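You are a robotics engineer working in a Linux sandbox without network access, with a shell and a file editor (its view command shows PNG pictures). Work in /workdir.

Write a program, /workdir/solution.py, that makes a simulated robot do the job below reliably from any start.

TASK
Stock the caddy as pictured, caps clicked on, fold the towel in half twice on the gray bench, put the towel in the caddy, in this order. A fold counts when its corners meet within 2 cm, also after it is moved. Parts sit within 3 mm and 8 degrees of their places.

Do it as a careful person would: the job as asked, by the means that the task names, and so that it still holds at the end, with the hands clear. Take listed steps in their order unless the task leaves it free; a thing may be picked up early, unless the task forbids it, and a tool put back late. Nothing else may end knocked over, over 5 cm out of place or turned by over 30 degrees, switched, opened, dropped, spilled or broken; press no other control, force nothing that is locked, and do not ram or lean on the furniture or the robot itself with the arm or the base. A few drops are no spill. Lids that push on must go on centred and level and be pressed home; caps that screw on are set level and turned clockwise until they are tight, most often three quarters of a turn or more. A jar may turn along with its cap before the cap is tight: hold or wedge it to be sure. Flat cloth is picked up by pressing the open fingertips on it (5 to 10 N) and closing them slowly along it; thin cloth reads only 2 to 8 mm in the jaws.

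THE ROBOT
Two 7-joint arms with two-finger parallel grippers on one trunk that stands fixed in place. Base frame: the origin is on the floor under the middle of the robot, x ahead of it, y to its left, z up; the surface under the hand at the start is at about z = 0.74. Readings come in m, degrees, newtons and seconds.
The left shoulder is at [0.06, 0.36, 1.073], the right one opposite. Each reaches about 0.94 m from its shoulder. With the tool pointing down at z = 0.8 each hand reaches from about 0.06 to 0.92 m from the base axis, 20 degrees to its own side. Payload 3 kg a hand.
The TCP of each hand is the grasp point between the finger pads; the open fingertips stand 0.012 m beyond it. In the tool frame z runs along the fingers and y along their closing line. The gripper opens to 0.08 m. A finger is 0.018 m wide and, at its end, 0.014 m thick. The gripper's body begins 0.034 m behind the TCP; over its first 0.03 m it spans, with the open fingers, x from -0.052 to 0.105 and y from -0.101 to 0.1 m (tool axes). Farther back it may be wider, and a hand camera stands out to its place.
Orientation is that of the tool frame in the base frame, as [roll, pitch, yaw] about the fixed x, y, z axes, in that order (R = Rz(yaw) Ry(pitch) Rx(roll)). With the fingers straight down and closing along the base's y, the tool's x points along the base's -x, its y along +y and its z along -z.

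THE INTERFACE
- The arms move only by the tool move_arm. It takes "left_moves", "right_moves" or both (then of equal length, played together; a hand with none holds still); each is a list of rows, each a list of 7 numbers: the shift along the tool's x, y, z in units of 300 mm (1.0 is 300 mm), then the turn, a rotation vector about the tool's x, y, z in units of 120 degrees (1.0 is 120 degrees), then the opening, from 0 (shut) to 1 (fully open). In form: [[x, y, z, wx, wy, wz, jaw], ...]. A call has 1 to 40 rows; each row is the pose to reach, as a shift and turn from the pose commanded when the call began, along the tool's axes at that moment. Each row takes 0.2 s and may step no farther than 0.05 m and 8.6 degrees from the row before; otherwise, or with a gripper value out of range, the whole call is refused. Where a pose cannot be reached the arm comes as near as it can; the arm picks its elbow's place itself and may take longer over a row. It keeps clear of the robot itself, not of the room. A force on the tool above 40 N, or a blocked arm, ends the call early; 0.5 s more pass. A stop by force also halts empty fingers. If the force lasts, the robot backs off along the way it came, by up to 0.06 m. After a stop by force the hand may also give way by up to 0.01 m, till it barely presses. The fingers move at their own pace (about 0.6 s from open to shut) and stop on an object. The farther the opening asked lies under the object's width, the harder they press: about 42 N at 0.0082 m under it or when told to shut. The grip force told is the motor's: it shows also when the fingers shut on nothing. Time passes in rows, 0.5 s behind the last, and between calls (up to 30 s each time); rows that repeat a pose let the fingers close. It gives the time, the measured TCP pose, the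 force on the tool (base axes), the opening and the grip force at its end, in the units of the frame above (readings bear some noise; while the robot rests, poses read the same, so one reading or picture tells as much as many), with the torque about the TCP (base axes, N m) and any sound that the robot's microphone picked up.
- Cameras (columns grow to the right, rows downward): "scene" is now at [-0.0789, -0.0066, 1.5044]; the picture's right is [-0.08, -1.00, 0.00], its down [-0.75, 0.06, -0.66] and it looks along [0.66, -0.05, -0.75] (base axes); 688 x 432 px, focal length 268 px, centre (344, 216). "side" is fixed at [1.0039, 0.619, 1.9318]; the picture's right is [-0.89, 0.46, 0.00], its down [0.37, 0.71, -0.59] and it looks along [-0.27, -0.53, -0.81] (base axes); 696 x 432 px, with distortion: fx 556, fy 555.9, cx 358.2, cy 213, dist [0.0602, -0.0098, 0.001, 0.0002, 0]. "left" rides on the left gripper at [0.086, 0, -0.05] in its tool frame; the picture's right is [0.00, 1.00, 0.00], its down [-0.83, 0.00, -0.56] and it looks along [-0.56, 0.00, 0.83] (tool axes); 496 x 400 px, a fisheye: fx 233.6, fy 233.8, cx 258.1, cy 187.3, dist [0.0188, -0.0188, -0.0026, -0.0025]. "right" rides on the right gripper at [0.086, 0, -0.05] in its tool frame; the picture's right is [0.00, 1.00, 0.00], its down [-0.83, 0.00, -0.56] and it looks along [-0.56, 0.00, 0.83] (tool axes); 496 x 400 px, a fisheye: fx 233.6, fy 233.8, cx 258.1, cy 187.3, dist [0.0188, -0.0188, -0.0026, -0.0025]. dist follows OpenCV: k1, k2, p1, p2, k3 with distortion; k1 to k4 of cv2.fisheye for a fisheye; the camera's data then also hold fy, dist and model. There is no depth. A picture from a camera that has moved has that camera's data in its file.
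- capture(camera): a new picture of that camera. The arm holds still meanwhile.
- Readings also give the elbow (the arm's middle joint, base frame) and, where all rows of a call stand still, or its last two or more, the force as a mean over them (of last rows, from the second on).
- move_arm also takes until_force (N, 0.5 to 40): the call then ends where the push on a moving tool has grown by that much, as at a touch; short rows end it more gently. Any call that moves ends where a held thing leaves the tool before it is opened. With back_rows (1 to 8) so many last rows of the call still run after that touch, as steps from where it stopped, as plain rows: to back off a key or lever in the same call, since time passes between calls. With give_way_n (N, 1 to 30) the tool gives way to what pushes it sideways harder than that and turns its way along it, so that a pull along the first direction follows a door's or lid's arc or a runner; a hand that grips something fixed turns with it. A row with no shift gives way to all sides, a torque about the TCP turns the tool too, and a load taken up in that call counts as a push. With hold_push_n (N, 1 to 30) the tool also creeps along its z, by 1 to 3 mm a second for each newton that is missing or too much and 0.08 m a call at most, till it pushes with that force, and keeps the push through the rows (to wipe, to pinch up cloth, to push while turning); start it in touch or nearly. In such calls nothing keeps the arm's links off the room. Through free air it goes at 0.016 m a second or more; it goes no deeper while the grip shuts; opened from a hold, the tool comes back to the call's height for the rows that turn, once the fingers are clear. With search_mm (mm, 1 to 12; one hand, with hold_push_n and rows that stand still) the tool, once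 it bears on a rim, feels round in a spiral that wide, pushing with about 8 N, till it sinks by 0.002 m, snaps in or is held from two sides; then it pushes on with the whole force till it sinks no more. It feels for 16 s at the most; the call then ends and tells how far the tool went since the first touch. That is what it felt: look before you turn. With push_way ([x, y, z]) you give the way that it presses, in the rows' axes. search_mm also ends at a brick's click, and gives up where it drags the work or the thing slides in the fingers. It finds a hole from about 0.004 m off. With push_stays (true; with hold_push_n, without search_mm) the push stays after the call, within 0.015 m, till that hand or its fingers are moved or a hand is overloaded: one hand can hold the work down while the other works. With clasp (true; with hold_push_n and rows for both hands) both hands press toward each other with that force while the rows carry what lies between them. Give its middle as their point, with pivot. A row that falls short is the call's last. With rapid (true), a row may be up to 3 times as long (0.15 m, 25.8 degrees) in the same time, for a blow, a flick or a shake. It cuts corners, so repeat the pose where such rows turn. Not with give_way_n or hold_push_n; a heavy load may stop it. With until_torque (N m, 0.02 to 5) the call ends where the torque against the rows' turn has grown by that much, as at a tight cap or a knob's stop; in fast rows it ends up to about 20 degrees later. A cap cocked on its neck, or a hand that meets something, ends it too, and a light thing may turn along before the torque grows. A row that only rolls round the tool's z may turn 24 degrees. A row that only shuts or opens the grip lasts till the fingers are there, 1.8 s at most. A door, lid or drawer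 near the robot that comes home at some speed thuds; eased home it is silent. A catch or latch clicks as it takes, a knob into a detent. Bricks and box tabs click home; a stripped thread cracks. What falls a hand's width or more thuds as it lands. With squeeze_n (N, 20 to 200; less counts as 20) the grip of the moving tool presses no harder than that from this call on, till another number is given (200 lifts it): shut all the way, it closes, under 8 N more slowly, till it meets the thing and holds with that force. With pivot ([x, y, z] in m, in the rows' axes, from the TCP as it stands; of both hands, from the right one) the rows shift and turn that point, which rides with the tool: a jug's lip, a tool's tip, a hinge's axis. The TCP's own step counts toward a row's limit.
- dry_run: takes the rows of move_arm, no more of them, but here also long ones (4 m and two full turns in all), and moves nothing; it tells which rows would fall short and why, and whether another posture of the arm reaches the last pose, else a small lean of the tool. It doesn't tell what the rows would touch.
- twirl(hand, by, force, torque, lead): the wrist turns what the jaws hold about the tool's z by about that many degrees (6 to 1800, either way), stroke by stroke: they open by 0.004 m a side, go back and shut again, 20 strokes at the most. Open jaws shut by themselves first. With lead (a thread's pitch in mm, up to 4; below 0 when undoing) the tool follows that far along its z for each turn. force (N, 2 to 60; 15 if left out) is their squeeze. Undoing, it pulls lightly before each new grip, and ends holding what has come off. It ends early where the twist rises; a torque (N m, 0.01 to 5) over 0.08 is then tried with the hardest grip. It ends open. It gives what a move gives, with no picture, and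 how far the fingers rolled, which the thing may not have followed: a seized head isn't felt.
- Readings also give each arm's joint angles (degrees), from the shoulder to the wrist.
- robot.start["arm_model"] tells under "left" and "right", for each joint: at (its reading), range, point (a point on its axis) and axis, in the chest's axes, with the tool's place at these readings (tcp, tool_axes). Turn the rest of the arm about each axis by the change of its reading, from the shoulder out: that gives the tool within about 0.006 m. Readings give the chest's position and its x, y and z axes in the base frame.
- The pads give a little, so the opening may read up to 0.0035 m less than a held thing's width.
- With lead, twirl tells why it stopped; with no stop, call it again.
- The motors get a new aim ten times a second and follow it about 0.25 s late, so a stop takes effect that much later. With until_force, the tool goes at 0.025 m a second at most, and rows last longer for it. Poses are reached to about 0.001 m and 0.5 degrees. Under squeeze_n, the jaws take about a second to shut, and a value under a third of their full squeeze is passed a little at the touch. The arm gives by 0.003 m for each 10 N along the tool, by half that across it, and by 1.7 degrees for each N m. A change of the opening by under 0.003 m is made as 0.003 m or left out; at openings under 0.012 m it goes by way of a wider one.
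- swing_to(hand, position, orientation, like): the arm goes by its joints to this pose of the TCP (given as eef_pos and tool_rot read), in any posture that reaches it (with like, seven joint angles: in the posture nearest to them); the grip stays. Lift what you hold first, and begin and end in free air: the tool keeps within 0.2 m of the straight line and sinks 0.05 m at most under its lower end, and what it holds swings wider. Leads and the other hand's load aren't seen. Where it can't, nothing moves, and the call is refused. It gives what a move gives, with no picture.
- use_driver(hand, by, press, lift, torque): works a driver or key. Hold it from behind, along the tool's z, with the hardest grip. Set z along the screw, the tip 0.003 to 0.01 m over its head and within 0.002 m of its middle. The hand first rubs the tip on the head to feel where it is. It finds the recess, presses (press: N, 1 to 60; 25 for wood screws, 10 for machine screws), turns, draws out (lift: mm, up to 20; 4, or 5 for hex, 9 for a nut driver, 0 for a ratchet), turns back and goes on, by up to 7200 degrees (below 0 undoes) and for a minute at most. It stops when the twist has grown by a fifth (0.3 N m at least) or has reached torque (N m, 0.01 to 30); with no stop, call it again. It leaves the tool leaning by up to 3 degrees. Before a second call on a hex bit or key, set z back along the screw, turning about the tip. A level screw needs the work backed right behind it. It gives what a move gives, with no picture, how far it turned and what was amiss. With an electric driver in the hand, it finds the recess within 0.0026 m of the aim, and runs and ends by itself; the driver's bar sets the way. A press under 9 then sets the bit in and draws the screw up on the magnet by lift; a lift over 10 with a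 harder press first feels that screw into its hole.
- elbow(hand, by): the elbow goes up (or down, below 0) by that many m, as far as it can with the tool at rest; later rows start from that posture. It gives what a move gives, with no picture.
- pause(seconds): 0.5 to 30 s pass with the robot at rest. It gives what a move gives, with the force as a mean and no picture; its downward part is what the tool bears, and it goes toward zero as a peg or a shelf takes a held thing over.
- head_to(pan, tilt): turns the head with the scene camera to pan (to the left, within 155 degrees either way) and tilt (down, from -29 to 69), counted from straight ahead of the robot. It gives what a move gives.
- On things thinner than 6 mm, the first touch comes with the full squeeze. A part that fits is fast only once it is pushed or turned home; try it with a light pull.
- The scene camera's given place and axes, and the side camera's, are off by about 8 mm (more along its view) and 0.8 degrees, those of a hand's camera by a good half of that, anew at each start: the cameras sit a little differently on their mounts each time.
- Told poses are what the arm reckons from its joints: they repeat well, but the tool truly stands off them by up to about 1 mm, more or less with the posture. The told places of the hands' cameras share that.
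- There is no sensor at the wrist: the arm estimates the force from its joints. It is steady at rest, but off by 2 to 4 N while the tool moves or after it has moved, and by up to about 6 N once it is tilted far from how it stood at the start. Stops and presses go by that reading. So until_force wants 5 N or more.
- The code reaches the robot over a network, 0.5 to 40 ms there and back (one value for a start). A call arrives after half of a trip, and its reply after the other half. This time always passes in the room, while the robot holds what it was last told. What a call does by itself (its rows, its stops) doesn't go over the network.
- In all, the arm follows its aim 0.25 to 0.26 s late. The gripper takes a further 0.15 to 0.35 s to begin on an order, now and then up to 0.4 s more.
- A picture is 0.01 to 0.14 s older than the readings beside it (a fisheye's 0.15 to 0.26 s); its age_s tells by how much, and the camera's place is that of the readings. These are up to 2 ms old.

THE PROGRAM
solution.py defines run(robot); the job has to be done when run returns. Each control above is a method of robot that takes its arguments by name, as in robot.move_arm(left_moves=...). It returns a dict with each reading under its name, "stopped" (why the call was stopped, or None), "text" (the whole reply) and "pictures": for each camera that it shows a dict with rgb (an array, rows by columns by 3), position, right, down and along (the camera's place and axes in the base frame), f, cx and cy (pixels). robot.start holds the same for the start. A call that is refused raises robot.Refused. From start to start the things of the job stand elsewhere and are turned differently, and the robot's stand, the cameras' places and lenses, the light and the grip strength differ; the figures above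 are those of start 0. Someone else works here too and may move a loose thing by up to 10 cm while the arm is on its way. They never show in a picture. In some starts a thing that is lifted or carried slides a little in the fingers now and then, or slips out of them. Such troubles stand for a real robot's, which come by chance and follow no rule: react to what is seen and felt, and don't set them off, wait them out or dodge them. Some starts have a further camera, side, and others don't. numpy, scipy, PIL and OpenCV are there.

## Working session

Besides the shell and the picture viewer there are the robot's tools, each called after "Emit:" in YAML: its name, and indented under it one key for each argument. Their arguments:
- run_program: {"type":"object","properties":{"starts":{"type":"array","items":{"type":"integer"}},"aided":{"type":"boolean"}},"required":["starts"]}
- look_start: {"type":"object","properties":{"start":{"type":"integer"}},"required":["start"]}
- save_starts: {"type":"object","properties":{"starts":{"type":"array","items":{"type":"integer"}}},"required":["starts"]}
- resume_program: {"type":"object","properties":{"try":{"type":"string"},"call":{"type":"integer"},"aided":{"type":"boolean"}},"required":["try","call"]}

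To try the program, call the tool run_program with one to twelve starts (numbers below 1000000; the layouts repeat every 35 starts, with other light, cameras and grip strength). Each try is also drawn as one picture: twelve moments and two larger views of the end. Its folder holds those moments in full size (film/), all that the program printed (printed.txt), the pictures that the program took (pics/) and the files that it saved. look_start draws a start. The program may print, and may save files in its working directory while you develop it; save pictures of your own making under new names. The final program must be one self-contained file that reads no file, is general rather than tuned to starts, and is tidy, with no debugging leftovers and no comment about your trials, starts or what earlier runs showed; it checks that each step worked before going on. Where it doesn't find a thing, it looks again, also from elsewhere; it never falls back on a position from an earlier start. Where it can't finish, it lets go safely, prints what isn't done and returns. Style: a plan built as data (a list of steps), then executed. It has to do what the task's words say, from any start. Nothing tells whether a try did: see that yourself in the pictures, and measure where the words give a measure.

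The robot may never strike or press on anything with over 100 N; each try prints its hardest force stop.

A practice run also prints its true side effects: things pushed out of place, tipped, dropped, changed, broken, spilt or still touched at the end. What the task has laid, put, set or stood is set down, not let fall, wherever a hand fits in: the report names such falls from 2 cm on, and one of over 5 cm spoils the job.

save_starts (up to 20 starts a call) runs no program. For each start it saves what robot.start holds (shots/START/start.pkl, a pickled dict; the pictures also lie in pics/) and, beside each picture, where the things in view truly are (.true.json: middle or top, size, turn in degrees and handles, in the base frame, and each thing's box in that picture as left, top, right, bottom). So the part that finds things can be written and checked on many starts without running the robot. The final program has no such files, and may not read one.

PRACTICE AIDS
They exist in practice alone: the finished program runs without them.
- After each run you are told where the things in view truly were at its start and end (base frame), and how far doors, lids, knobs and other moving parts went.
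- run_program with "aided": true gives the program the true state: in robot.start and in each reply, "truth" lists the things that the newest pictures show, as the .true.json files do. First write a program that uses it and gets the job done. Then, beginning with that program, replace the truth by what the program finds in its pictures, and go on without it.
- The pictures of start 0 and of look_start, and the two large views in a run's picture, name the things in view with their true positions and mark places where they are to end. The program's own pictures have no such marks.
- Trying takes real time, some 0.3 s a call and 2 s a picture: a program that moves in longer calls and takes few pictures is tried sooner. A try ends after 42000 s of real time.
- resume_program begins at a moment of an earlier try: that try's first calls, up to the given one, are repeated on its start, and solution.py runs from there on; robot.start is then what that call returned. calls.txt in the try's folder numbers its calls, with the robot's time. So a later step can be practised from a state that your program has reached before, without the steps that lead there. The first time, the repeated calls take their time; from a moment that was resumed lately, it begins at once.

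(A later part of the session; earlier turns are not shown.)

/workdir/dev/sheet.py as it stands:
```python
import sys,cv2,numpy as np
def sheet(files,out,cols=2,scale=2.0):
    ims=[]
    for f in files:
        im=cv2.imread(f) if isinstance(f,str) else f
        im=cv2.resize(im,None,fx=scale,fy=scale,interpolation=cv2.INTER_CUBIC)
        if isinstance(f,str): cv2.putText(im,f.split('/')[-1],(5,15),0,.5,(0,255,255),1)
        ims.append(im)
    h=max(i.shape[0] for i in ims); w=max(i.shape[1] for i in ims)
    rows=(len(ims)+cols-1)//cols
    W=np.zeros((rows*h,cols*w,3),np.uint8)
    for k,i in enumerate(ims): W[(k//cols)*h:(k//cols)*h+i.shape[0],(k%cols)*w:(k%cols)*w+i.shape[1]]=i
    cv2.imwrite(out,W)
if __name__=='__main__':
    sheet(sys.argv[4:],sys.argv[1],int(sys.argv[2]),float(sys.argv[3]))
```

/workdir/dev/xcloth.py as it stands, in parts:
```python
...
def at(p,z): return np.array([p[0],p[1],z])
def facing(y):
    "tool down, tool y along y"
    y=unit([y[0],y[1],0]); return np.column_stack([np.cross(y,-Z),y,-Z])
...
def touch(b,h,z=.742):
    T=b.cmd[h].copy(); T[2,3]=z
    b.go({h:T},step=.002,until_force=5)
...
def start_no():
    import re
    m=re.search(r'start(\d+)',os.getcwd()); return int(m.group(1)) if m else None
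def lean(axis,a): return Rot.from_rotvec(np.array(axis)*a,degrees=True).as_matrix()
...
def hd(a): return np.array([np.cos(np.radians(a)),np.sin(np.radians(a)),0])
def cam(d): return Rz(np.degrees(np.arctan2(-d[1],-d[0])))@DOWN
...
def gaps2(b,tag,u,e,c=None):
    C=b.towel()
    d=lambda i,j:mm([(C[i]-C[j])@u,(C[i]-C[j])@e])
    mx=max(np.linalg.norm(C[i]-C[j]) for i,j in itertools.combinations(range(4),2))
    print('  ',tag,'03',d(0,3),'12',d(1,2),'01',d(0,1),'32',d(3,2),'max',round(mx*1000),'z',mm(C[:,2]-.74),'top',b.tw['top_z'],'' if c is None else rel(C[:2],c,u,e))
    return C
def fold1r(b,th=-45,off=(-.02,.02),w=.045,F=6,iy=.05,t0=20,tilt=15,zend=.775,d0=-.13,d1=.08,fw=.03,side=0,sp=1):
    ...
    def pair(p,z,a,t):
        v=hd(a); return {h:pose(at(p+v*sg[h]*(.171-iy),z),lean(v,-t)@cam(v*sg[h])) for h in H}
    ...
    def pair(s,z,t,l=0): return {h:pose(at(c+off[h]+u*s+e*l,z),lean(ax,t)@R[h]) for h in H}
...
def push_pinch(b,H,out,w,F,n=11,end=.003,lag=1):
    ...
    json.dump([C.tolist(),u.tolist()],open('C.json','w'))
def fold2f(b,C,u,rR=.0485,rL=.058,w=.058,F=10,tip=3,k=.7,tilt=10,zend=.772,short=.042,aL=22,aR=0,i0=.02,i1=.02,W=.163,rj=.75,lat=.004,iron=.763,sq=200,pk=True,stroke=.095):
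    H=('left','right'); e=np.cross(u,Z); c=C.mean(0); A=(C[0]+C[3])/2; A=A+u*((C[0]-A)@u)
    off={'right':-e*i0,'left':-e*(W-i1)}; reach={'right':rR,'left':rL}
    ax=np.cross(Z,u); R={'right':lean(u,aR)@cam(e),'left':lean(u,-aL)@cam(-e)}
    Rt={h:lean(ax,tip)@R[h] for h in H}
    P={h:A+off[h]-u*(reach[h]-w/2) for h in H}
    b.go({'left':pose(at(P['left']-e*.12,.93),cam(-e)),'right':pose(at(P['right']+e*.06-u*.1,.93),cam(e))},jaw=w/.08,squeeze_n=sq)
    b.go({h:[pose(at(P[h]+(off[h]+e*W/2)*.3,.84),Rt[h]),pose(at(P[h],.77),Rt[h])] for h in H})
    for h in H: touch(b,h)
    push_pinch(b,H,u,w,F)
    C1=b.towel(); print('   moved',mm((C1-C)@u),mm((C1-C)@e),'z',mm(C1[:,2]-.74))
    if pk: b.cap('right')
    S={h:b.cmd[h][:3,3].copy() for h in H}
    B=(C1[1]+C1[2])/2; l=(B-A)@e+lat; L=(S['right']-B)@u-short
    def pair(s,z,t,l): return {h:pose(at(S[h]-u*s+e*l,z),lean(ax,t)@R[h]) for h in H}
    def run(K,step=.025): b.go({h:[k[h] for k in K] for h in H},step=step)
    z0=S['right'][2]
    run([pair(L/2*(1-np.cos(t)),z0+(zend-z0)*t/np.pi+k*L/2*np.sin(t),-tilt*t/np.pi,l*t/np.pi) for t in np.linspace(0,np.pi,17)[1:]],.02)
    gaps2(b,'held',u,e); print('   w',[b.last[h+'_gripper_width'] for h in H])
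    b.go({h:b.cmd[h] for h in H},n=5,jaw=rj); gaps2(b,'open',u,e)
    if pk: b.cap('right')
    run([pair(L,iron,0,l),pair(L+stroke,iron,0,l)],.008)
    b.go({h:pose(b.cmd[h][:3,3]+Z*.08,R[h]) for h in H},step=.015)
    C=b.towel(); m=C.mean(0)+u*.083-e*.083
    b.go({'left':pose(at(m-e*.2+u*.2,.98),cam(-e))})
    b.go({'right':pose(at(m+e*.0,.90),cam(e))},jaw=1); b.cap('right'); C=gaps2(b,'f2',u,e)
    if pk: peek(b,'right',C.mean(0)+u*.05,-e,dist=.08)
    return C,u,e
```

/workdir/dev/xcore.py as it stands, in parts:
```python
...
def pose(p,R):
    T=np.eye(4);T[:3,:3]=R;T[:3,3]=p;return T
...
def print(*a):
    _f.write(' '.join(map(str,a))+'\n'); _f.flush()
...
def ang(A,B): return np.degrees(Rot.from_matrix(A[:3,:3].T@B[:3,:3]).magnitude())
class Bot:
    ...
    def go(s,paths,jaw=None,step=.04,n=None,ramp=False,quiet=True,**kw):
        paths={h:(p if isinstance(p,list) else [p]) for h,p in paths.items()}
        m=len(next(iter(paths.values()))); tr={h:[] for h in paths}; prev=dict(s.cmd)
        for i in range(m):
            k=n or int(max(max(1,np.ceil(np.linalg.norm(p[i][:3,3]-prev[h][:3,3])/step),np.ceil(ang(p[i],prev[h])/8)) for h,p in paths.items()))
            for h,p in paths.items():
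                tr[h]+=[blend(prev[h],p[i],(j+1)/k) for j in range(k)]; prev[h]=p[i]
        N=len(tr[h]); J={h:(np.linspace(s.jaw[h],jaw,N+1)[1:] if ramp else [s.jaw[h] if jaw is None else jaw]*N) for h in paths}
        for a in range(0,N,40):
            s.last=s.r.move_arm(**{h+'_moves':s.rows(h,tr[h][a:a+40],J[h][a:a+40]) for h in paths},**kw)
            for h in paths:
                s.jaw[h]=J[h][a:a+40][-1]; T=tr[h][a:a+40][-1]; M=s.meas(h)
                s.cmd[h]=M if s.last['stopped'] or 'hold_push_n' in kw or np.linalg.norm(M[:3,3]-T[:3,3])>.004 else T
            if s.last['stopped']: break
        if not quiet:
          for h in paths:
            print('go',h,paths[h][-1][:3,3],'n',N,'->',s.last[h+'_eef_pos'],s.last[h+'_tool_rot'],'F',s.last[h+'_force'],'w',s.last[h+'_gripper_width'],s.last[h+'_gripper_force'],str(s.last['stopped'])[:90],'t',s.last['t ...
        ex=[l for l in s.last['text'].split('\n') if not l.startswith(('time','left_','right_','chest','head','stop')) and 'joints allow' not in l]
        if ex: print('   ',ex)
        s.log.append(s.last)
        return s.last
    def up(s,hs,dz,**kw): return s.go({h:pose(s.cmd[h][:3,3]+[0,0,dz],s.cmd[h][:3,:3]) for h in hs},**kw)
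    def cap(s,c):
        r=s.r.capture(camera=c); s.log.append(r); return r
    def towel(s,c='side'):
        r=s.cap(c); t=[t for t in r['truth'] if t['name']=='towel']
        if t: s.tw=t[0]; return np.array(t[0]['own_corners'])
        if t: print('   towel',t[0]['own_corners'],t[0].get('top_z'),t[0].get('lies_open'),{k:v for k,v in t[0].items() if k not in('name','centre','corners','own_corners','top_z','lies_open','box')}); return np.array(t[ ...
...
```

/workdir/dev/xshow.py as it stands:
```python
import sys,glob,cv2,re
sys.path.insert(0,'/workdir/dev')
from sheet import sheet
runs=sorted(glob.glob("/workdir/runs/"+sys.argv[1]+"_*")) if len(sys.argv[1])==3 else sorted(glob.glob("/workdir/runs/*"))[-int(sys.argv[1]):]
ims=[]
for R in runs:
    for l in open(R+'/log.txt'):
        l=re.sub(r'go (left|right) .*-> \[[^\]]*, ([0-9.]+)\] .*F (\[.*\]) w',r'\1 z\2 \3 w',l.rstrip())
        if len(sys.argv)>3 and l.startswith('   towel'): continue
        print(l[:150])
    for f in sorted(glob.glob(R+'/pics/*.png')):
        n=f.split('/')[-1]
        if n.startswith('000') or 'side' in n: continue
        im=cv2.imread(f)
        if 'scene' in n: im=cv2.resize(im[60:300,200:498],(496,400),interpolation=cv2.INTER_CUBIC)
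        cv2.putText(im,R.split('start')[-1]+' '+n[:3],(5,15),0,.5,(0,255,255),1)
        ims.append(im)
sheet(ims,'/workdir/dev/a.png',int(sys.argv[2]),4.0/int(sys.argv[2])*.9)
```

View /workdir/dev/a.png

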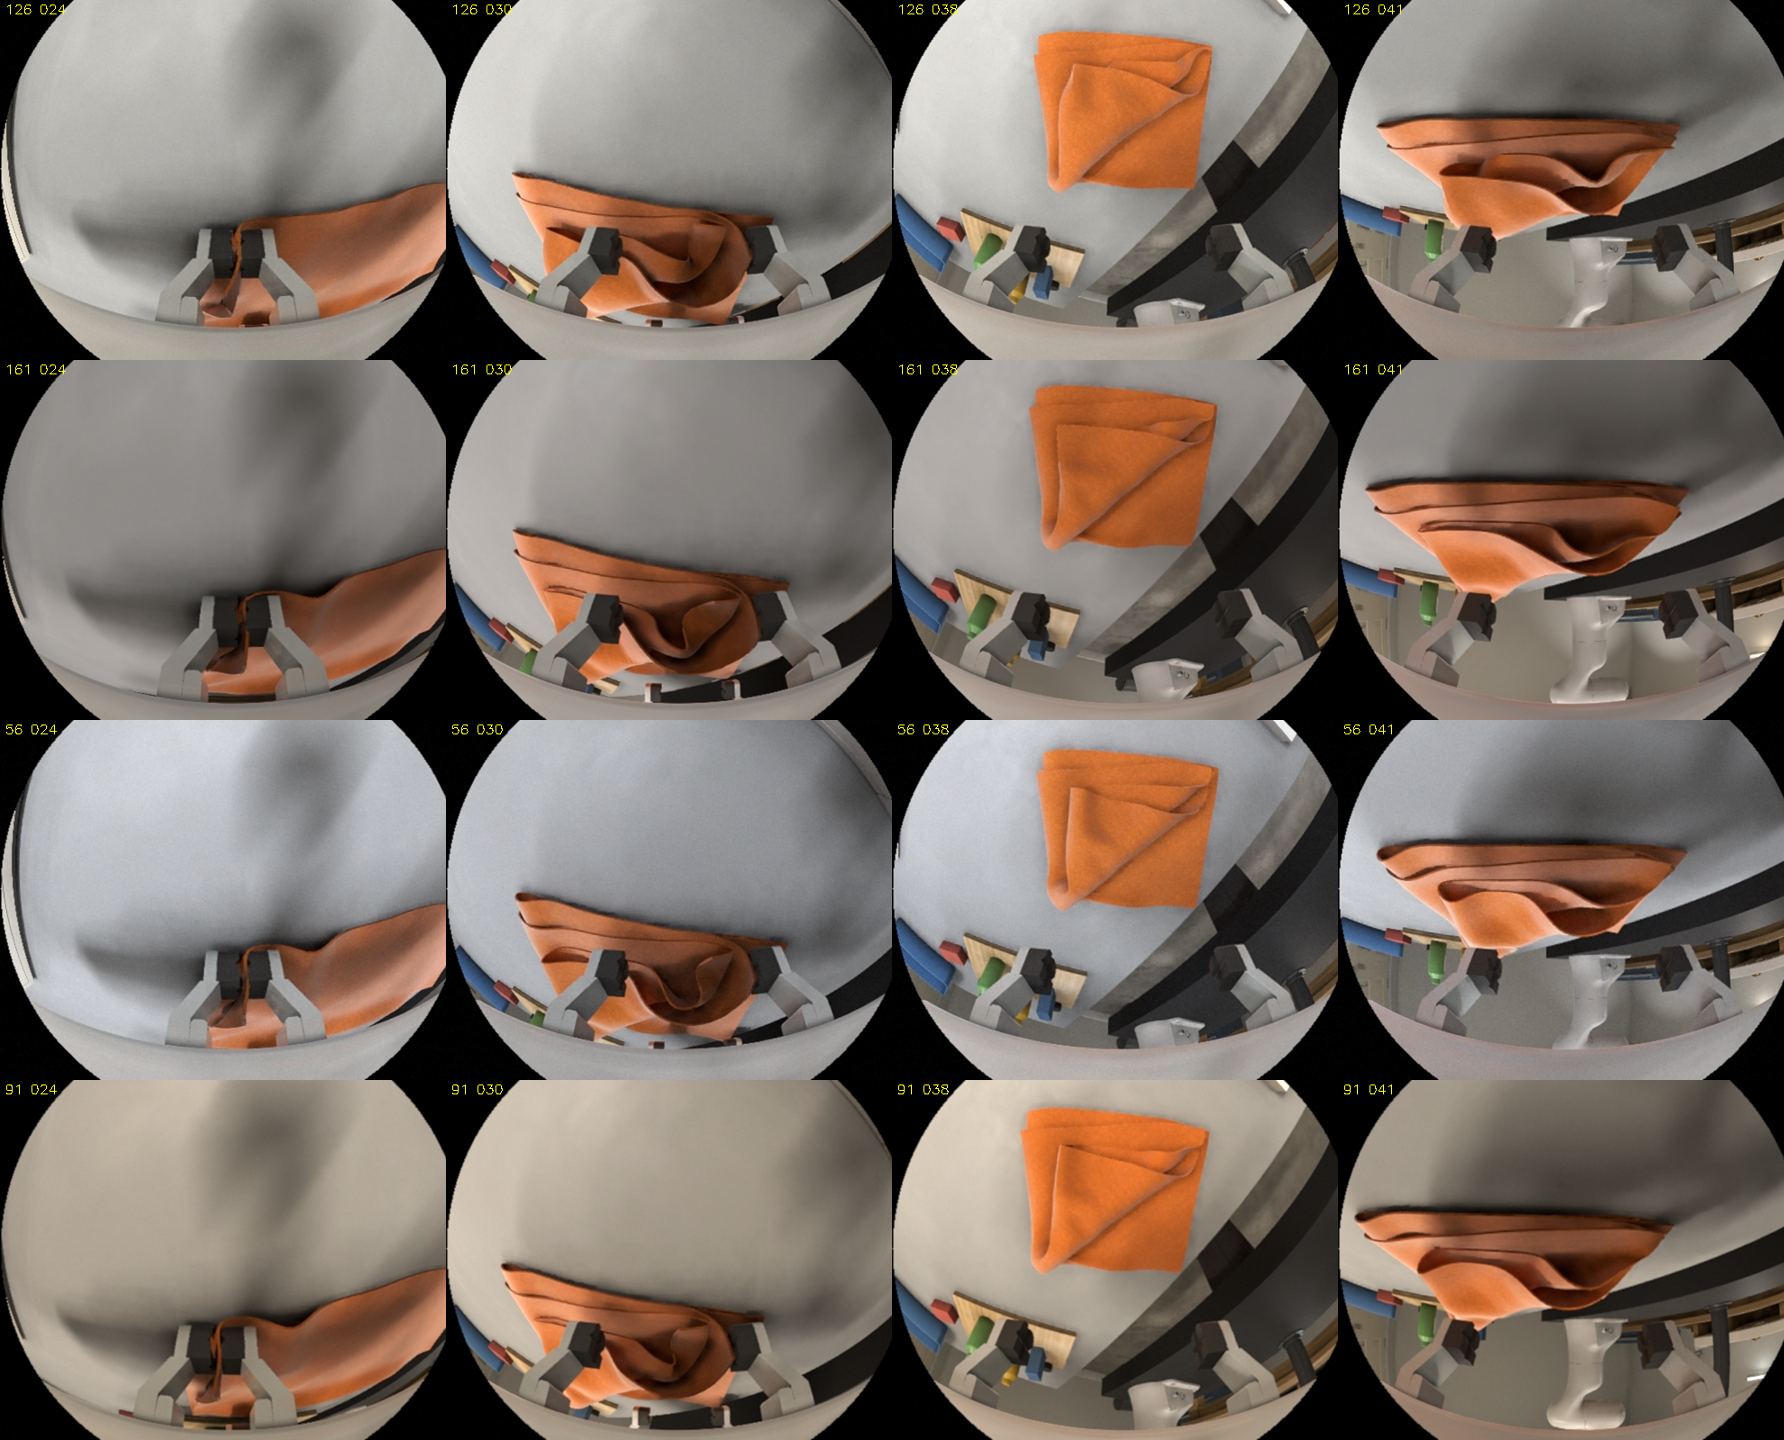

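```bash
cd /workdir; cat >> dev/xcloth.py <<'E'
def bay_of(b): return np.array([t for t in b.r.start['truth'] if t['name']=='caddy' and 'centre' in t][0]['centre'])+[.029,0,0]
def slide(b,C,u,e,F=6):
    h='right'; m=C.mean(0)+u*.085-e*.083; bay=bay_of(b); R=facing(u)
    b.go({h:[pose(at(m,.85),R),pose(at(m,.772),R)]},jaw=1); touch(b,h)
    z=b.cmd[h][2,3]; b.go({h:b.cmd[h]},n=3,hold_push_n=F)
    X=np.array([1.,0,0]); b.go({h:pose(at(bay+[0,.225,0],b.cmd[h][2,3]),facing(X))},step=.01,hold_push_n=F)
    b.up([h],.08,step=.015); u=X; e=np.cross(u,Z); C=gaps2(b,'slid',u,e,bay+[0,.225,0]); return C,u,e
def transfer3(b,C,u,e,along=.08,reach=.046,w=.058,F=10,tip=8,zc=.795,zend=.775,tilt=10,fw=.07,end=.004):
    h='right'; bay=bay_of(b)
    E=C.mean(0)+u*along; E=E+e*(max(C@e)-E@e)
    R=lean(np.cross(Z,e),tip)@facing(-e); P=E-e*(reach-w/2)
    b.go({h:[pose(at(P,.86),R),pose(at(P,.775),R)]},jaw=w/.08); touch(b,h); print('   touch',b.last[h+'_eef_pos'][2]); b.cap(h)
    push_pinch(b,[h],e,w,F,end=end); gaps2(b,'grip',u,e); b.cap(h)
    p0=b.cmd[h][:3,3].copy(); p3=at([p0[0],bay[1]-.085+reach],0); R=lean(np.cross(Z,e),tilt)@facing(-e)
    b.go({h:[pose(at(p0+(p3-p0)*t,z),R) for t,z in((.08,zc),(.85,zc),(1,zend))]},step=.012); gaps2(b,'in',u,e); b.cap(h)
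    b.go({h:b.cmd[h]},n=4,jaw=.4)
    b.go({h:[pose(at(p3,.772),facing(-e)),pose(at(p3+e*.03,.772),facing(-e)),pose(at(p3+e*.03,.79),facing(-e))]},step=.008)
    b.go({h:pose(at(p3+e*.065,.79),facing(-e))},step=.008)
    b.go({h:[pose(at(p3+e*.065,.86),facing(-e)),pose(at(bay,.92),facing(-e))]},step=.015); b.go({h:b.cmd[h]},jaw=1); b.cap(h); gaps2(b,'END',u,e,bay)
E
cat dev/xcore.py dev/xcloth.py > solution.py; cat >> solution.py <<'E'
def run(robot):
    b=Bot(robot); s=start_no()
    p={56:dict(),91:dict(reach=.052,w=.064),126:dict(along=.03),161:dict(reach=.07,w=.08,tip=6)}[s]
    print('P',s,p)
    C=fold1r(b,th=-65,iy=.035,off=(.0,-.02)); C,u,e=fold2f(b,C,hd(25),aL=15,iron=.761,pk=False,lat=.006)
    C,u,e=slide(b,C,u,e); transfer3(b,C,u,e,**p)
E
```

```text
(no output)
```

Emit:
run_program:
  starts: [56,91,126,161]
  aided: true

```text
start 56: the program crashed; ended at 93 s after 47 calls; force stops 0; side effects: ck towel is still touched; picture: runs/029_start56/film.png
truly, at the start (base frame, m): polish bottle middle [0.456, 0.285, 0.795], turned -171.0 degrees; cleaner bottle middle [0.526, 0.227, 0.795], turned -155.0 degrees; red buffing block middle [0.635, 0.286, 0.752], turned 112.0 degrees; blue buffing block middle [0.41, 0.26, 0.782], turned 111.0 degrees; black bottle cap middle [0.555, 0.343, 0.76], turned 122.0 degrees; black bottle cap middle [0.38, 0.314, 0.76], turned 120.0 degrees; towel middle [0.517, -0.071, 0.741], its own corners [[0.343, 0.109, 0.741], [0.342, -0.233, 0.741], [0.683, -0.243, 0.741], [0.684, 0.1, 0.741]], 100% lying open; gray bench top [0.697, -0.07, 0.74], turned 90.0 degrees; caddy top [0.531, -0.4, 0.746], turned -90.0 degrees; care goods board middle [0.472, 0.258, 0.746], turned -81.0 degrees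; caddy middle [0.502, -0.4, 0.752], turned -90.0 degrees; towel tub middle [0.767, 0.415, 0.77], turned -107.0 degrees; care kit leaflet middle [0.855, -0.105, 0.873], turned -97.0 degrees
truly, at the end (base frame, m): polish bottle middle [0.456, 0.285, 0.795], turned -171.0 degrees; cleaner bottle middle [0.526, 0.227, 0.795], turned -155.0 degrees; red buffing block middle [0.635, 0.286, 0.752], turned 112.0 degrees; blue buffing block middle [0.41, 0.26, 0.782], turned 111.0 degrees; black bottle cap middle [0.555, 0.343, 0.76], turned 122.0 degrees; black bottle cap middle [0.38, 0.314, 0.76], turned 120.0 degrees; towel middle [0.512, -0.142, 0.746], its own corners [[0.484, -0.253, 0.757], [0.464, -0.228, 0.741], [0.457, -0.235, 0.742], [0.449, -0.242, 0.744]], 27% lying open; gray bench top [0.697, -0.07, 0.74], turned 90.0 degrees; caddy top [0.531, -0.4, 0.746], turned -90.0 degrees; caddy middle [0.502, -0.4, 0.752], turned -90.0 degrees; care goods board middle [0.472, 0.258, 0.746], turned -81.0 degrees; care kit leaflet middle [0.855, -0.105, 0.873], turned -97.0 degrees; towel tub middle [0.767, 0.415, 0.77], turned -107.0 degrees
Traceback (most recent call last):
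  File "solution.py", line 525, in run
    C,u,e=slide(b,C,u,e); transfer3(b,C,u,e,**p)
                          ~~~~~~~~~^^^^^^^^^^^^^
  File "solution.py", line 517, in transfer3
    b.go({h:[pose(at(p3,.772),facing(-e)),pose(at(p3+e*.03,.772),facing(-e)),pose(at(p3+e*.03,.79),facing(-e))]},step=.008)
    ~~~~^^^^^^^^^^^^^^^^^^^^^^^^^^^^^^^^^^^^^^^^^^^^^^^^^^^^^^^^^^^^^^^^^^^^^^^^^^^^^^^^^^^^^^^^^^^^^^^^^^^^^^^^^^^^^^^^^^^
  File "solution.py", line 38, in go
    s.last=s.r.move_arm(**{h+'_moves':s.rows(h,tr[h][a:a+40],J[h][a:a+40]) for h in paths},**kw)
           ~~~~~~~~~~~~^^^^^^^^^^^^^^^^^^^^^^^^^^^^^^^^^^^^^^^^^^^^^^^^^^^^^^^^^^^^^^^^^^^^^^^^^
Refused: row 1 steps farther than a row can; nothing moved

start 91: the program crashed; ended at 102 s after 47 calls; force stops 0; side effects: ck towel is still touched; picture: runs/029_start91/film.png
truly, at the start (base frame, m): polish bottle middle [0.456, 0.285, 0.795], turned -171.0 degrees; cleaner bottle middle [0.526, 0.227, 0.795], turned -155.0 degrees; red buffing block middle [0.635, 0.286, 0.752], turned 112.0 degrees; blue buffing block middle [0.41, 0.26, 0.782], turned 111.0 degrees; black bottle cap middle [0.555, 0.343, 0.76], turned 122.0 degrees; black bottle cap middle [0.38, 0.314, 0.76], turned 120.0 degrees; towel middle [0.517, -0.071, 0.741], its own corners [[0.343, 0.109, 0.741], [0.342, -0.233, 0.741], [0.683, -0.243, 0.741], [0.684, 0.1, 0.741]], 100% lying open; gray bench top [0.697, -0.07, 0.74], turned 90.0 degrees; caddy top [0.531, -0.4, 0.746], turned -90.0 degrees; care goods board middle [0.472, 0.258, 0.746], turned -81.0 degrees; caddy middle [0.502, -0.4, 0.752], turned -90.0 degrees; towel tub middle [0.767, 0.415, 0.77], turned -107.0 degrees; care kit leaflet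 middle [0.855, -0.105, 0.873], turned -97.0 degrees
truly, at the end (base frame, m): polish bottle middle [0.456, 0.285, 0.795], turned -171.0 degrees; cleaner bottle middle [0.526, 0.227, 0.795], turned -155.0 degrees; red buffing block middle [0.635, 0.286, 0.752], turned 112.0 degrees; blue buffing block middle [0.41, 0.26, 0.782], turned 111.0 degrees; black bottle cap middle [0.555, 0.343, 0.76], turned 122.0 degrees; black bottle cap middle [0.38, 0.314, 0.76], turned 120.0 degrees; towel middle [0.464, -0.105, 0.745], its own corners [[0.455, -0.215, 0.756], [0.453, -0.207, 0.741], [0.453, -0.219, 0.742], [0.432, -0.218, 0.747]], 27% lying open; gray bench top [0.697, -0.07, 0.74], turned 90.0 degrees; caddy top [0.531, -0.4, 0.746], turned -90.0 degrees; caddy middle [0.502, -0.4, 0.752], turned -90.0 degrees; care goods board middle [0.472, 0.258, 0.746], turned -81.0 degrees; care kit leaflet middle [0.855, -0.105, 0.873], turned -97.0 degrees; towel tub middle [0.767, 0.415, 0.77], turned -107.0 degrees
Traceback (most recent call last):
  File "solution.py", line 525, in run
    C,u,e=slide(b,C,u,e); transfer3(b,C,u,e,**p)
                          ~~~~~~~~~^^^^^^^^^^^^^
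  File "solution.py", line 517, in transfer3
    b.go({h:[pose(at(p3,.772),facing(-e)),pose(at(p3+e*.03,.772),facing(-e)),pose(at(p3+e*.03,.79),facing(-e))]},step=.008)
    ~~~~^^^^^^^^^^^^^^^^^^^^^^^^^^^^^^^^^^^^^^^^^^^^^^^^^^^^^^^^^^^^^^^^^^^^^^^^^^^^^^^^^^^^^^^^^^^^^^^^^^^^^^^^^^^^^^^^^^^
  File "solution.py", line 38, in go
    s.last=s.r.move_arm(**{h+'_moves':s.rows(h,tr[h][a:a+40],J[h][a:a+40]) for h in paths},**kw)
           ~~~~~~~~~~~~^^^^^^^^^^^^^^^^^^^^^^^^^^^^^^^^^^^^^^^^^^^^^^^^^^^^^^^^^^^^^^^^^^^^^^^^^
Refused: row 1 steps farther than a row can; nothing moved

start 126: the program crashed; ended at 99 s after 47 calls; force stops 0; side effects: ck towel is still touched; picture: runs/029_start126/film.png
truly, at the start (base frame, m): polish bottle middle [0.456, 0.285, 0.795], turned -171.0 degrees; cleaner bottle middle [0.526, 0.227, 0.795], turned -155.0 degrees; red buffing block middle [0.635, 0.286, 0.752], turned 112.0 degrees; blue buffing block middle [0.41, 0.26, 0.782], turned 111.0 degrees; black bottle cap middle [0.555, 0.343, 0.76], turned 122.0 degrees; black bottle cap middle [0.38, 0.314, 0.76], turned 120.0 degrees; towel middle [0.517, -0.071, 0.741], its own corners [[0.343, 0.109, 0.741], [0.342, -0.233, 0.741], [0.683, -0.243, 0.741], [0.684, 0.1, 0.741]], 100% lying open; gray bench top [0.697, -0.07, 0.74], turned 90.0 degrees; caddy top [0.531, -0.4, 0.746], turned -90.0 degrees; care goods board middle [0.472, 0.258, 0.746], turned -81.0 degrees; caddy middle [0.502, -0.4, 0.752], turned -90.0 degrees; towel tub middle [0.767, 0.415, 0.77], turned -107.0 degrees; care kit leaflet middle [0.855, -0.105, 0.873], turned -97.0 degrees
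truly, at the end (base frame, m): polish bottle middle [0.456, 0.285, 0.795], turned -171.0 degrees; cleaner bottle middle [0.526, 0.227, 0.795], turned -155.0 degrees; red buffing block middle [0.635, 0.286, 0.752], turned 112.0 degrees; blue buffing block middle [0.41, 0.26, 0.782], turned 111.0 degrees; black bottle cap middle [0.555, 0.343, 0.76], turned 122.0 degrees; black bottle cap middle [0.38, 0.314, 0.76], turned 120.0 degrees; towel middle [0.422, -0.088, 0.745], its own corners [[0.405, -0.201, 0.749], [0.407, -0.193, 0.741], [0.4, -0.199, 0.742], [0.399, -0.198, 0.746]], 27% lying open; gray bench top [0.697, -0.07, 0.74], turned 90.0 degrees; caddy top [0.531, -0.4, 0.746], turned -90.0 degrees; care goods board middle [0.472, 0.258, 0.746], turned -81.0 degrees; caddy middle [0.502, -0.4, 0.752], turned -90.0 degrees; towel tub middle [0.767, 0.415, 0.77], turned -107.0 degrees; care kit leaflet middle [0.855, -0.105, 0.873], turned -97.0 degrees
Traceback (most recent call last):
  File "solution.py", line 525, in run
    C,u,e=slide(b,C,u,e); transfer3(b,C,u,e,**p)
                          ~~~~~~~~~^^^^^^^^^^^^^
  File "solution.py", line 517, in transfer3
    b.go({h:[pose(at(p3,.772),facing(-e)),pose(at(p3+e*.03,.772),facing(-e)),pose(at(p3+e*.03,.79),facing(-e))]},step=.008)
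    ~~~~^^^^^^^^^^^^^^^^^^^^^^^^^^^^^^^^^^^^^^^^^^^^^^^^^^^^^^^^^^^^^^^^^^^^^^^^^^^^^^^^^^^^^^^^^^^^^^^^^^^^^^^^^^^^^^^^^^^
  File "solution.py", line 38, in go
    s.last=s.r.move_arm(**{h+'_moves':s.rows(h,tr[h][a:a+40],J[h][a:a+40]) for h in paths},**kw)
           ~~~~~~~~~~~~^^^^^^^^^^^^^^^^^^^^^^^^^^^^^^^^^^^^^^^^^^^^^^^^^^^^^^^^^^^^^^^^^^^^^^^^^
Refused: row 1 steps farther than a row can; nothing moved

start 161: the program crashed; ended at 97 s after 47 calls; force stops 0; side effects: ck towel is still touched; picture: runs/029_start161/film.png
truly, at the start (base frame, m): polish bottle middle [0.456, 0.285, 0.795], turned -171.0 degrees; cleaner bottle middle [0.526, 0.227, 0.795], turned -155.0 degrees; red buffing block middle [0.635, 0.286, 0.752], turned 112.0 degrees; blue buffing block middle [0.41, 0.26, 0.782], turned 111.0 degrees; black bottle cap middle [0.555, 0.343, 0.76], turned 122.0 degrees; black bottle cap middle [0.38, 0.314, 0.76], turned 120.0 degrees; towel middle [0.517, -0.071, 0.741], its own corners [[0.343, 0.109, 0.741], [0.342, -0.233, 0.741], [0.683, -0.243, 0.741], [0.684, 0.1, 0.741]], 100% lying open; gray bench top [0.697, -0.07, 0.74], turned 90.0 degrees; caddy top [0.531, -0.4, 0.746], turned -90.0 degrees; care goods board middle [0.472, 0.258, 0.746], turned -81.0 degrees; caddy middle [0.502, -0.4, 0.752], turned -90.0 degrees; towel tub middle [0.767, 0.415, 0.77], turned -107.0 degrees; care kit leaflet middle [0.855, -0.105, 0.873], turned -97.0 degrees
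truly, at the end (base frame, m): polish bottle middle [0.456, 0.285, 0.795], turned -171.0 degrees; cleaner bottle middle [0.526, 0.227, 0.795], turned -155.0 degrees; red buffing block middle [0.635, 0.286, 0.752], turned 112.0 degrees; blue buffing block middle [0.41, 0.26, 0.782], turned 111.0 degrees; black bottle cap middle [0.555, 0.343, 0.76], turned 122.0 degrees; black bottle cap middle [0.38, 0.314, 0.76], turned 120.0 degrees; towel middle [0.521, -0.15, 0.748], its own corners [[0.462, -0.229, 0.761], [0.47, -0.228, 0.741], [0.461, -0.232, 0.743], [0.459, -0.231, 0.744]], 22% lying open; gray bench top [0.697, -0.07, 0.74], turned 90.0 degrees; caddy top [0.531, -0.4, 0.746], turned -90.0 degrees; care goods board middle [0.472, 0.258, 0.746], turned -81.0 degrees; caddy middle [0.502, -0.4, 0.752], turned -90.0 degrees; care kit leaflet middle [0.855, -0.105, 0.873], turned -97.0 degrees; towel tub middle [0.767, 0.415, 0.77], turned -107.0 degrees
Traceback (most recent call last):
  File "solution.py", line 525, in run
    C,u,e=slide(b,C,u,e); transfer3(b,C,u,e,**p)
                          ~~~~~~~~~^^^^^^^^^^^^^
  File "solution.py", line 517, in transfer3
    b.go({h:[pose(at(p3,.772),facing(-e)),pose(at(p3+e*.03,.772),facing(-e)),pose(at(p3+e*.03,.79),facing(-e))]},step=.008)
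    ~~~~^^^^^^^^^^^^^^^^^^^^^^^^^^^^^^^^^^^^^^^^^^^^^^^^^^^^^^^^^^^^^^^^^^^^^^^^^^^^^^^^^^^^^^^^^^^^^^^^^^^^^^^^^^^^^^^^^^^
  File "solution.py", line 38, in go
    s.last=s.r.move_arm(**{h+'_moves':s.rows(h,tr[h][a:a+40],J[h][a:a+40]) for h in paths},**kw)
           ~~~~~~~~~~~~^^^^^^^^^^^^^^^^^^^^^^^^^^^^^^^^^^^^^^^^^^^^^^^^^^^^^^^^^^^^^^^^^^^^^^^^^
Refused: row 1 steps farther than a row can; nothing moved
```

```bash
cd /workdir; python3 dev/xshow.py 4 5
```

```text
P 126 {'along': 0.03}
   pinch [(0.0024, 23.7, 0.7541), (0.0024, 23.4, 0.7542)] None
   f1 03 [11, 1] 12 [8, -3] 01 [344, -1] 32 [341, -4] max 352 z [1, 1, 2, 3] top 0.757 [[174, 64], [-169, 65]]
   ppinch [(0.008, 17.8), (0.0035, 23.8)]
   moved [-45, 7, 7, -32] [-2, 1, 0, -6] z [2, 1, 2, 35]
   held 03 [6, 7] 12 [10, -2] 01 [32, 6] 32 [37, -3] max 57 z [15, 1, 2, 45] top 0.785
   w [0.0066, 0.0035]
   open 03 [16, 8] 12 [9, -2] 01 [17, 4] 32 [9, -6] max 35 z [26, 1, 2, 26] top 0.769
   f2 03 [6, 6] 12 [9, -3] 01 [-5, 8] 32 [-1, -2] max 16 z [14, 1, 2, 6] top 0.769
    ['right hand out of reach, approached as far as the arm can: row 17 (row 17: joint 3, 7 at its end (1 is at the shoulder); short by 0.003 m and 8.
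    ['right hand out of reach, approached as far as the arm can: row 1 (row 1: joint 3, 7 at its end (1 is at the shoulder); short by 0.007 m and 2.0 
   slid 03 [8, 3] 12 [7, -7] 01 [-1, 9] 32 [-2, -1] max 16 z [14, 1, 2, 6] top 0.769 [[-137, 51], [-136, 42]]
    ['right hand out of reach, approached as far as the arm can: row 7 (row 7: joint 7 at its end (1 is at the shoulder); short by 0.007 m and 7.0 deg
   touch 0.7593
   ppinch [(0.0032, 3.4)]
   grip 03 [10, 4] 12 [7, -6] 01 [1, 9] 32 [-2, -1] max 13 z [11, 1, 2, 7] top 0.77
    ['right hand out of reach, approached as far as the arm can: row 2 (row 2: joint 7 at its end (1 is at the shoulder); short by 0.005 m and 7.0 deg
   in 03 [9, 3] 12 [7, -6] 01 [1, 8] 32 [-1, -1] max 15 z [14, 1, 3, 4] top 0.77
P 161 {'reach': 0.07, 'w': 0.08, 'tip': 6}
   pinch [(0.0022, 28.7, 0.7539), (0.0022, 29.2, 0.7537)] None
   f1 03 [9, 1] 12 [10, -2] 01 [342, -2] 32 [343, -4] max 352 z [1, 1, 2, 3] top 0.757 [[178, 67], [-164, 68]]
   ppinch [(0.0118, 28.4), (0.0037, 29.2)]
   moved [-45, 5, 6, -32] [-1, 0, 2, -4] z [3, 1, 2, 35]
   held 03 [5, 6] 12 [9, -5] 01 [37, 2] 32 [40, -9] max 63 z [16, 1, 2, 49] top 0.789
   w [0.0112, 0.0034]
   open 03 [37, 1] 12 [9, -5] 01 [34, -9] 32 [5, -14] max 54 z [33, 1, 2, 48] top 0.788
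    ['left hand out of reach, approached as far as the arm can: row 5 (row 5: the arm would meet the other arm; short by 0.008 m and 0.0 degrees)']
   f2 03 [-1, 0] 12 [9, -2] 01 [-26, -1] 32 [-16, -4] max 30 z [15, 1, 2, 1] top 0.776
   slid 03 [-2, 0] 12 [9, -3] 01 [-26, -1] 32 [-15, -4] max 30 z [15, 1, 2, 1] top 0.776 [[-98, 81], [-72, 82]]
    ['right hand out of reach, approached as far as the arm can: row 2 (row 2: joint 7 at its end (1 is at the shoulder); short by 0.004 m and 7.0 deg
   touch 0.757
   ppinch [(0.0047, 28.6)]
   grip 03 [1, -5] 12 [9, -4] 01 [-13, -3] 32 [-5, -2] max 22 z [19, 1, 2, 4] top 0.791
    ['right hand out of reach, approached as far as the arm can: row 1 (row 1: joint 7 at its end (1 is at the shoulder); short by 0.001 m and 3.0 deg
   in 03 [1, -5] 12 [9, -4] 01 [-11, -1] 32 [-3, 0] max 21 z [19, 1, 2, 4] top 0.792
P 56 {}
   pinch [(0.0022, 41.3, 0.7541), (0.0022, 41.1, 0.7536)] None
   f1 03 [8, 2] 12 [8, -5] 01 [343, 0] 32 [343, -7] max 351 z [1, 1, 3, 3] top 0.757 [[177, 64], [-167, 64]]
   ppinch [(0.0084, 37.9), (0.0052, 9.5)]
   moved [-44, 7, 7, -33] [-4, 4, 4, -8] z [2, 1, 2, 36]
   held 03 [5, 9] 12 [8, -5] 01 [37, 4] 32 [40, -10] max 64 z [16, 1, 2, 51] top 0.791
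   w [0.0032, 0.0032]
   open 03 [61, 10] 12 [8, -5] 01 [50, 2] 32 [-3, -12] max 69 z [9, 1, 2, 41] top 0.781
    ['left hand out of reach, approached as far as the arm can: row 5 (row 5: the arm would meet the other arm; short by 0.008 m and 0.0 degrees)']
   f2 03 [15, 3] 12 [6, -6] 01 [-8, 10] 32 [-17, 1] max 24 z [19, 1, 2, 5] top 0.768
   slid 03 [13, 3] 12 [7, -7] 01 [-12, 12] 32 [-18, 2] max 27 z [18, 1, 2, 4] top 0.768 [[-79, 88], [-67, 76]]
    ['right hand out of reach, approached as far as the arm can: row 2 (row 2: joint 7 at its end (1 is at the shoulder); short by 0.005 m and 7.0 deg
   touch 0.7567
   ppinch [(0.0028, 40.4)]
   grip 03 [45, 6] 12 [7, -6] 01 [28, 17] 32 [-10, 5] max 48 z [18, 1, 2, 4] top 0.778
    ['right hand out of reach, approached as far as the arm can: row 1 (row 1: joint 7 at its end (1 is at the shoulder); short by 0.002 m and 4.0 deg
   in 03 [45, 6] 12 [7, -7] 01 [32, 20] 32 [-6, 7] max 47 z [17, 1, 2, 4] top 0.778
P 91 {'reach': 0.052, 'w': 0.064}
   pinch [(0.0023, 27.0, 0.7539), (0.0023, 26.8, 0.7539)] None
   f1 03 [9, 2] 12 [9, -3] 01 [342, 0] 32 [343, -6] max 352 z [1, 1, 2, 3] top 0.757 [[176, 68], [-166, 68]]
   ppinch [(0.0083, 18.7), (0.0038, 26.9)]
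   moved [-45, 8, 8, -31] [-2, 2, 5, -9] z [2, 1, 2, 37]
   held 03 [4, 11] 12 [6, -10] 01 [37, 7] 32 [39, -14] max 64 z [17, 1, 3, 52] top 0.792
   w [0.0065, 0.0032]
   open 03 [25, 16] 12 [6, -10] 01 [29, 0] 32 [10, -26] max 51 z [29, 1, 2, 44] top 0.784
    ['left hand out of reach, approached as far as the arm can: row 5 (row 5: the arm would meet the other arm; short by 0.008 m and 0.0 degrees)']
   f2 03 [19, 0] 12 [1, -13] 01 [-2, 8] 32 [-19, -4] max 22 z [15, 1, 2, 6] top 0.769
    ['right hand out of reach, approached as far as the arm can: row 25 (row 25: joint 7 at its end (1 is at the shoulder); short by 0.03 m and 1.0 de
   slid 03 [18, -1] 12 [-1, -12] 01 [-2, 9] 32 [-21, -2] max 23 z [16, 1, 2, 6] top 0.768 [[-97, 68], [-95, 59]]
    ['right hand out of reach, approached as far as the arm can: row 2 (row 2: joint 7 at its end (1 is at the shoulder); short by 0.004 m and 7.0 deg
   touch 0.7573
   ppinch [(0.0036, 5.7)]
   grip 03 [19, -5] 12 [-2, -12] 01 [2, 9] 32 [-19, 2] max 23 z [16, 1, 3, 4] top 0.769
    ['right hand out of reach, approached as far as the arm can: row 1 (row 1: joint 7 at its end (1 is at the shoulder); short by 0.002 m and 4.0 deg
   in 03 [20, -4] 12 [-1, -12] 01 [1, 9] 32 [-20, 1] max 23 z [15, 1, 2, 5] top 0.769
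```

View /workdir/dev/a.png

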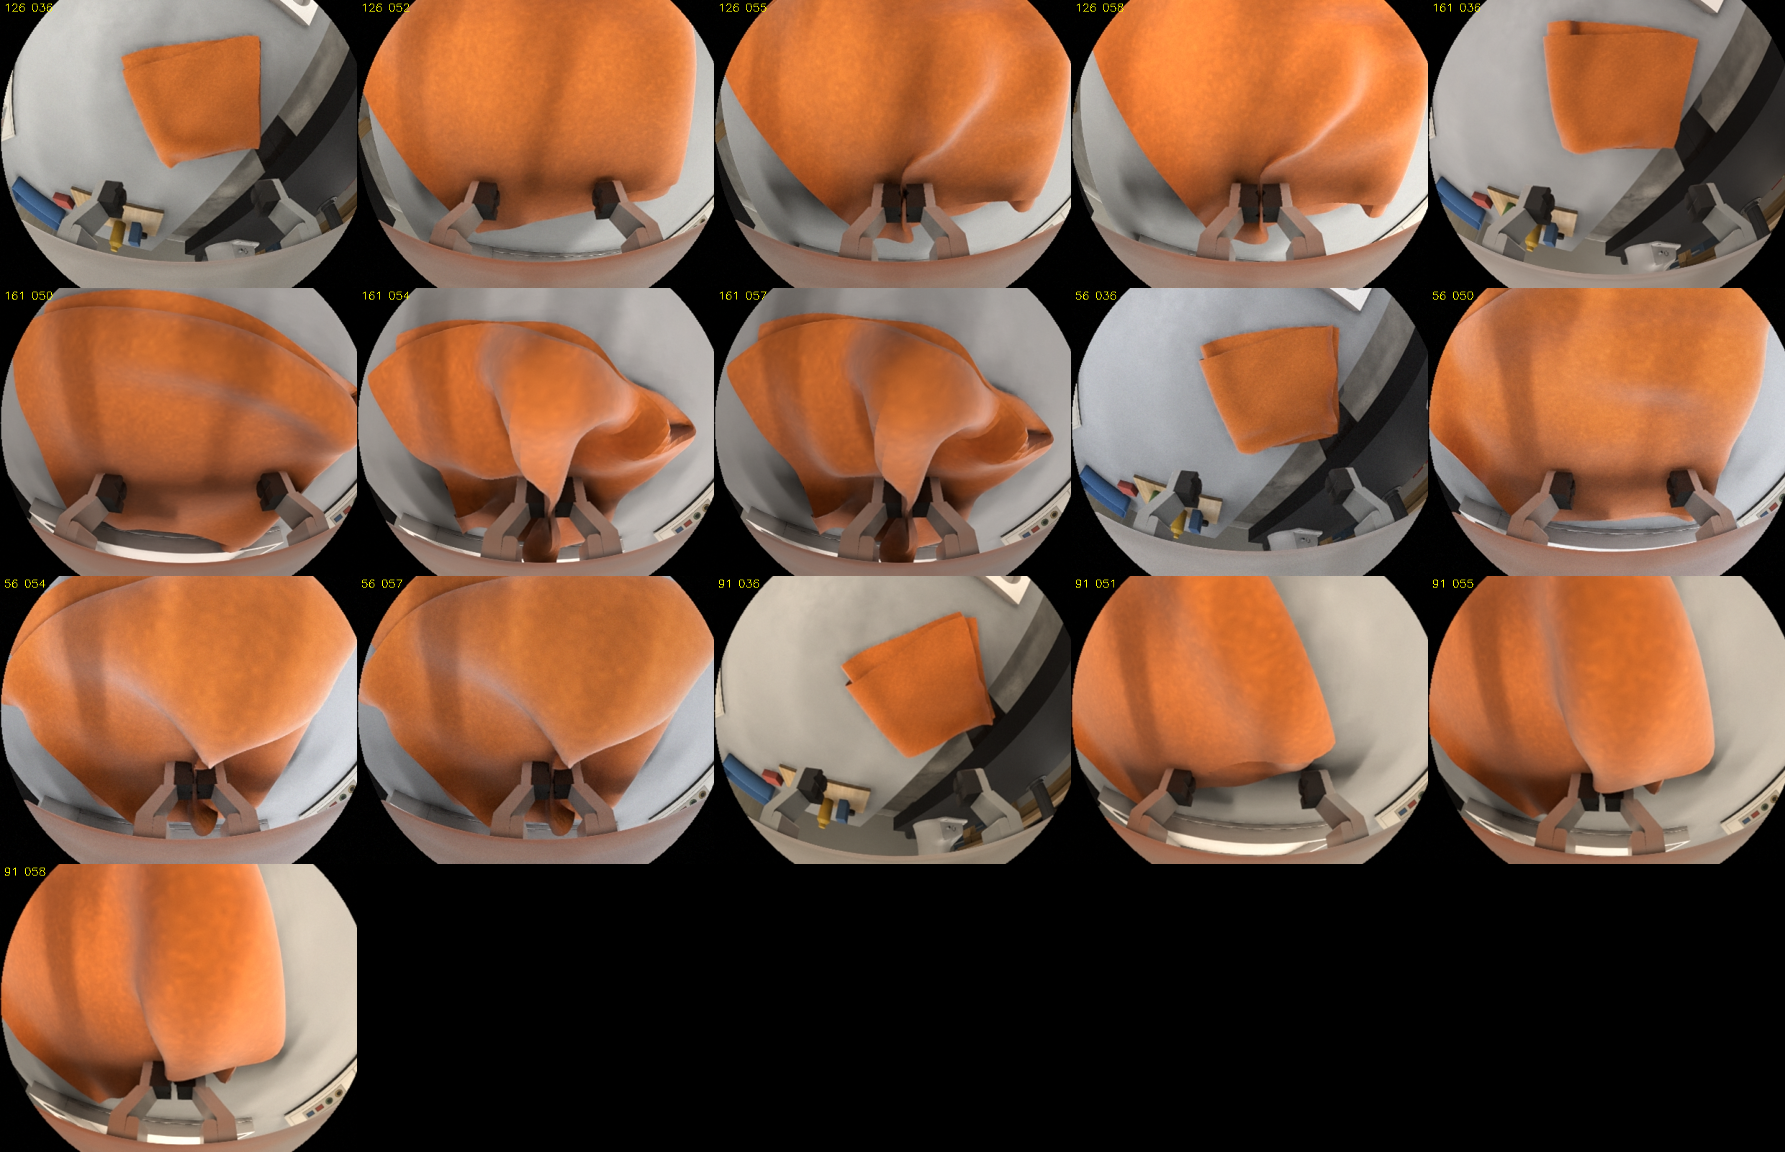

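```bash
cd /workdir; python3 - <<'E'
s=open('dev/xcloth.py').read()
s=s.replace("bay=bay_of(b); R=facing(u)","bay=bay_of(b); R=cam(e)").replace("b.cmd[h][2,3]),facing(X))},step=.01","b.cmd[h][2,3]),facing(-X))},step=.01")
s=s.replace("""    b.go({h:b.cmd[h] for h in H},n=5,jaw=rj); gaps2(b,'open',u,e)
    if pk: b.cap('right')
    run([pair(L,iron,0,l),pair(L+stroke,iron,0,l)],.008)
    b.go({h:pose(b.cmd[h][:3,3]+Z*.08,R[h]) for h in H},step=.015)
    C=b.towel(); m=C.mean(0)+u*.083-e*.083
    b.go({'left':pose(at(m-e*.2+u*.2,.98),cam(-e))})
""","""    h='left'; b.go({h:b.cmd[h]},n=5,jaw=rj)
    b.go({h:[pair(L,ironL,0,l)[h],pair(L+strokeL,ironL,0,l)[h]]},step=.008)
    b.go({h:[pose(b.cmd[h][:3,3]+Z*.08-e*.03,R[h]),pose(at(c-e*.3+u*.1,.98),cam(-e))]},step=.025)
    h='right'; b.go({h:b.cmd[h]},n=5,jaw=rj); gaps2(b,'open',u,e)
    if pk: b.cap('right')
    b.go({h:[pair(L,iron,0,l)[h],pair(L+stroke,iron,0,l)[h]]},step=.008)
    b.go({h:pose(b.cmd[h][:3,3]+Z*.08,R[h])},step=.015)
    C=b.towel(); m=C.mean(0)+u*.083-e*.083
""").replace("pk=True,stroke=.095)","pk=True,stroke=.095,ironL=.778,strokeL=.08)")
s+='''
def run(robot):
    import traceback
    b=Bot(robot)
    try: trial(b,start_no())
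    except Exception: print(traceback.format_exc()[-600:])
'''
open('dev/xcloth.py','w').write(s)
s=open('dev/xcore.py').read()
s=s.replace("s.cmd[h]=M if s.last['stopped'] or","s.cmd[h]=M if s.last['stopped'] or ang(M,T)>3 or")
open('dev/xcore.py','w').write(s)
E
cat dev/xcore.py dev/xcloth.py > solution.py; cat >> solution.py <<'E'
def trial(b,s):
    p={56:dict(),91:dict(reach=.052,w=.064),126:dict(along=.03),161:dict(reach=.07,w=.08,tip=6)}[s]
    print('P',s,p)
    C=fold1r(b,th=-70,iy=.035,off=(.01,-.02)); C,u,e=fold2f(b,C,hd(20),aL=15,iron=.761,pk=False,lat=.004)
    C,u,e=slide(b,C,u,e); transfer3(b,C,u,e,**p)
E
```

```text
(no output)
```

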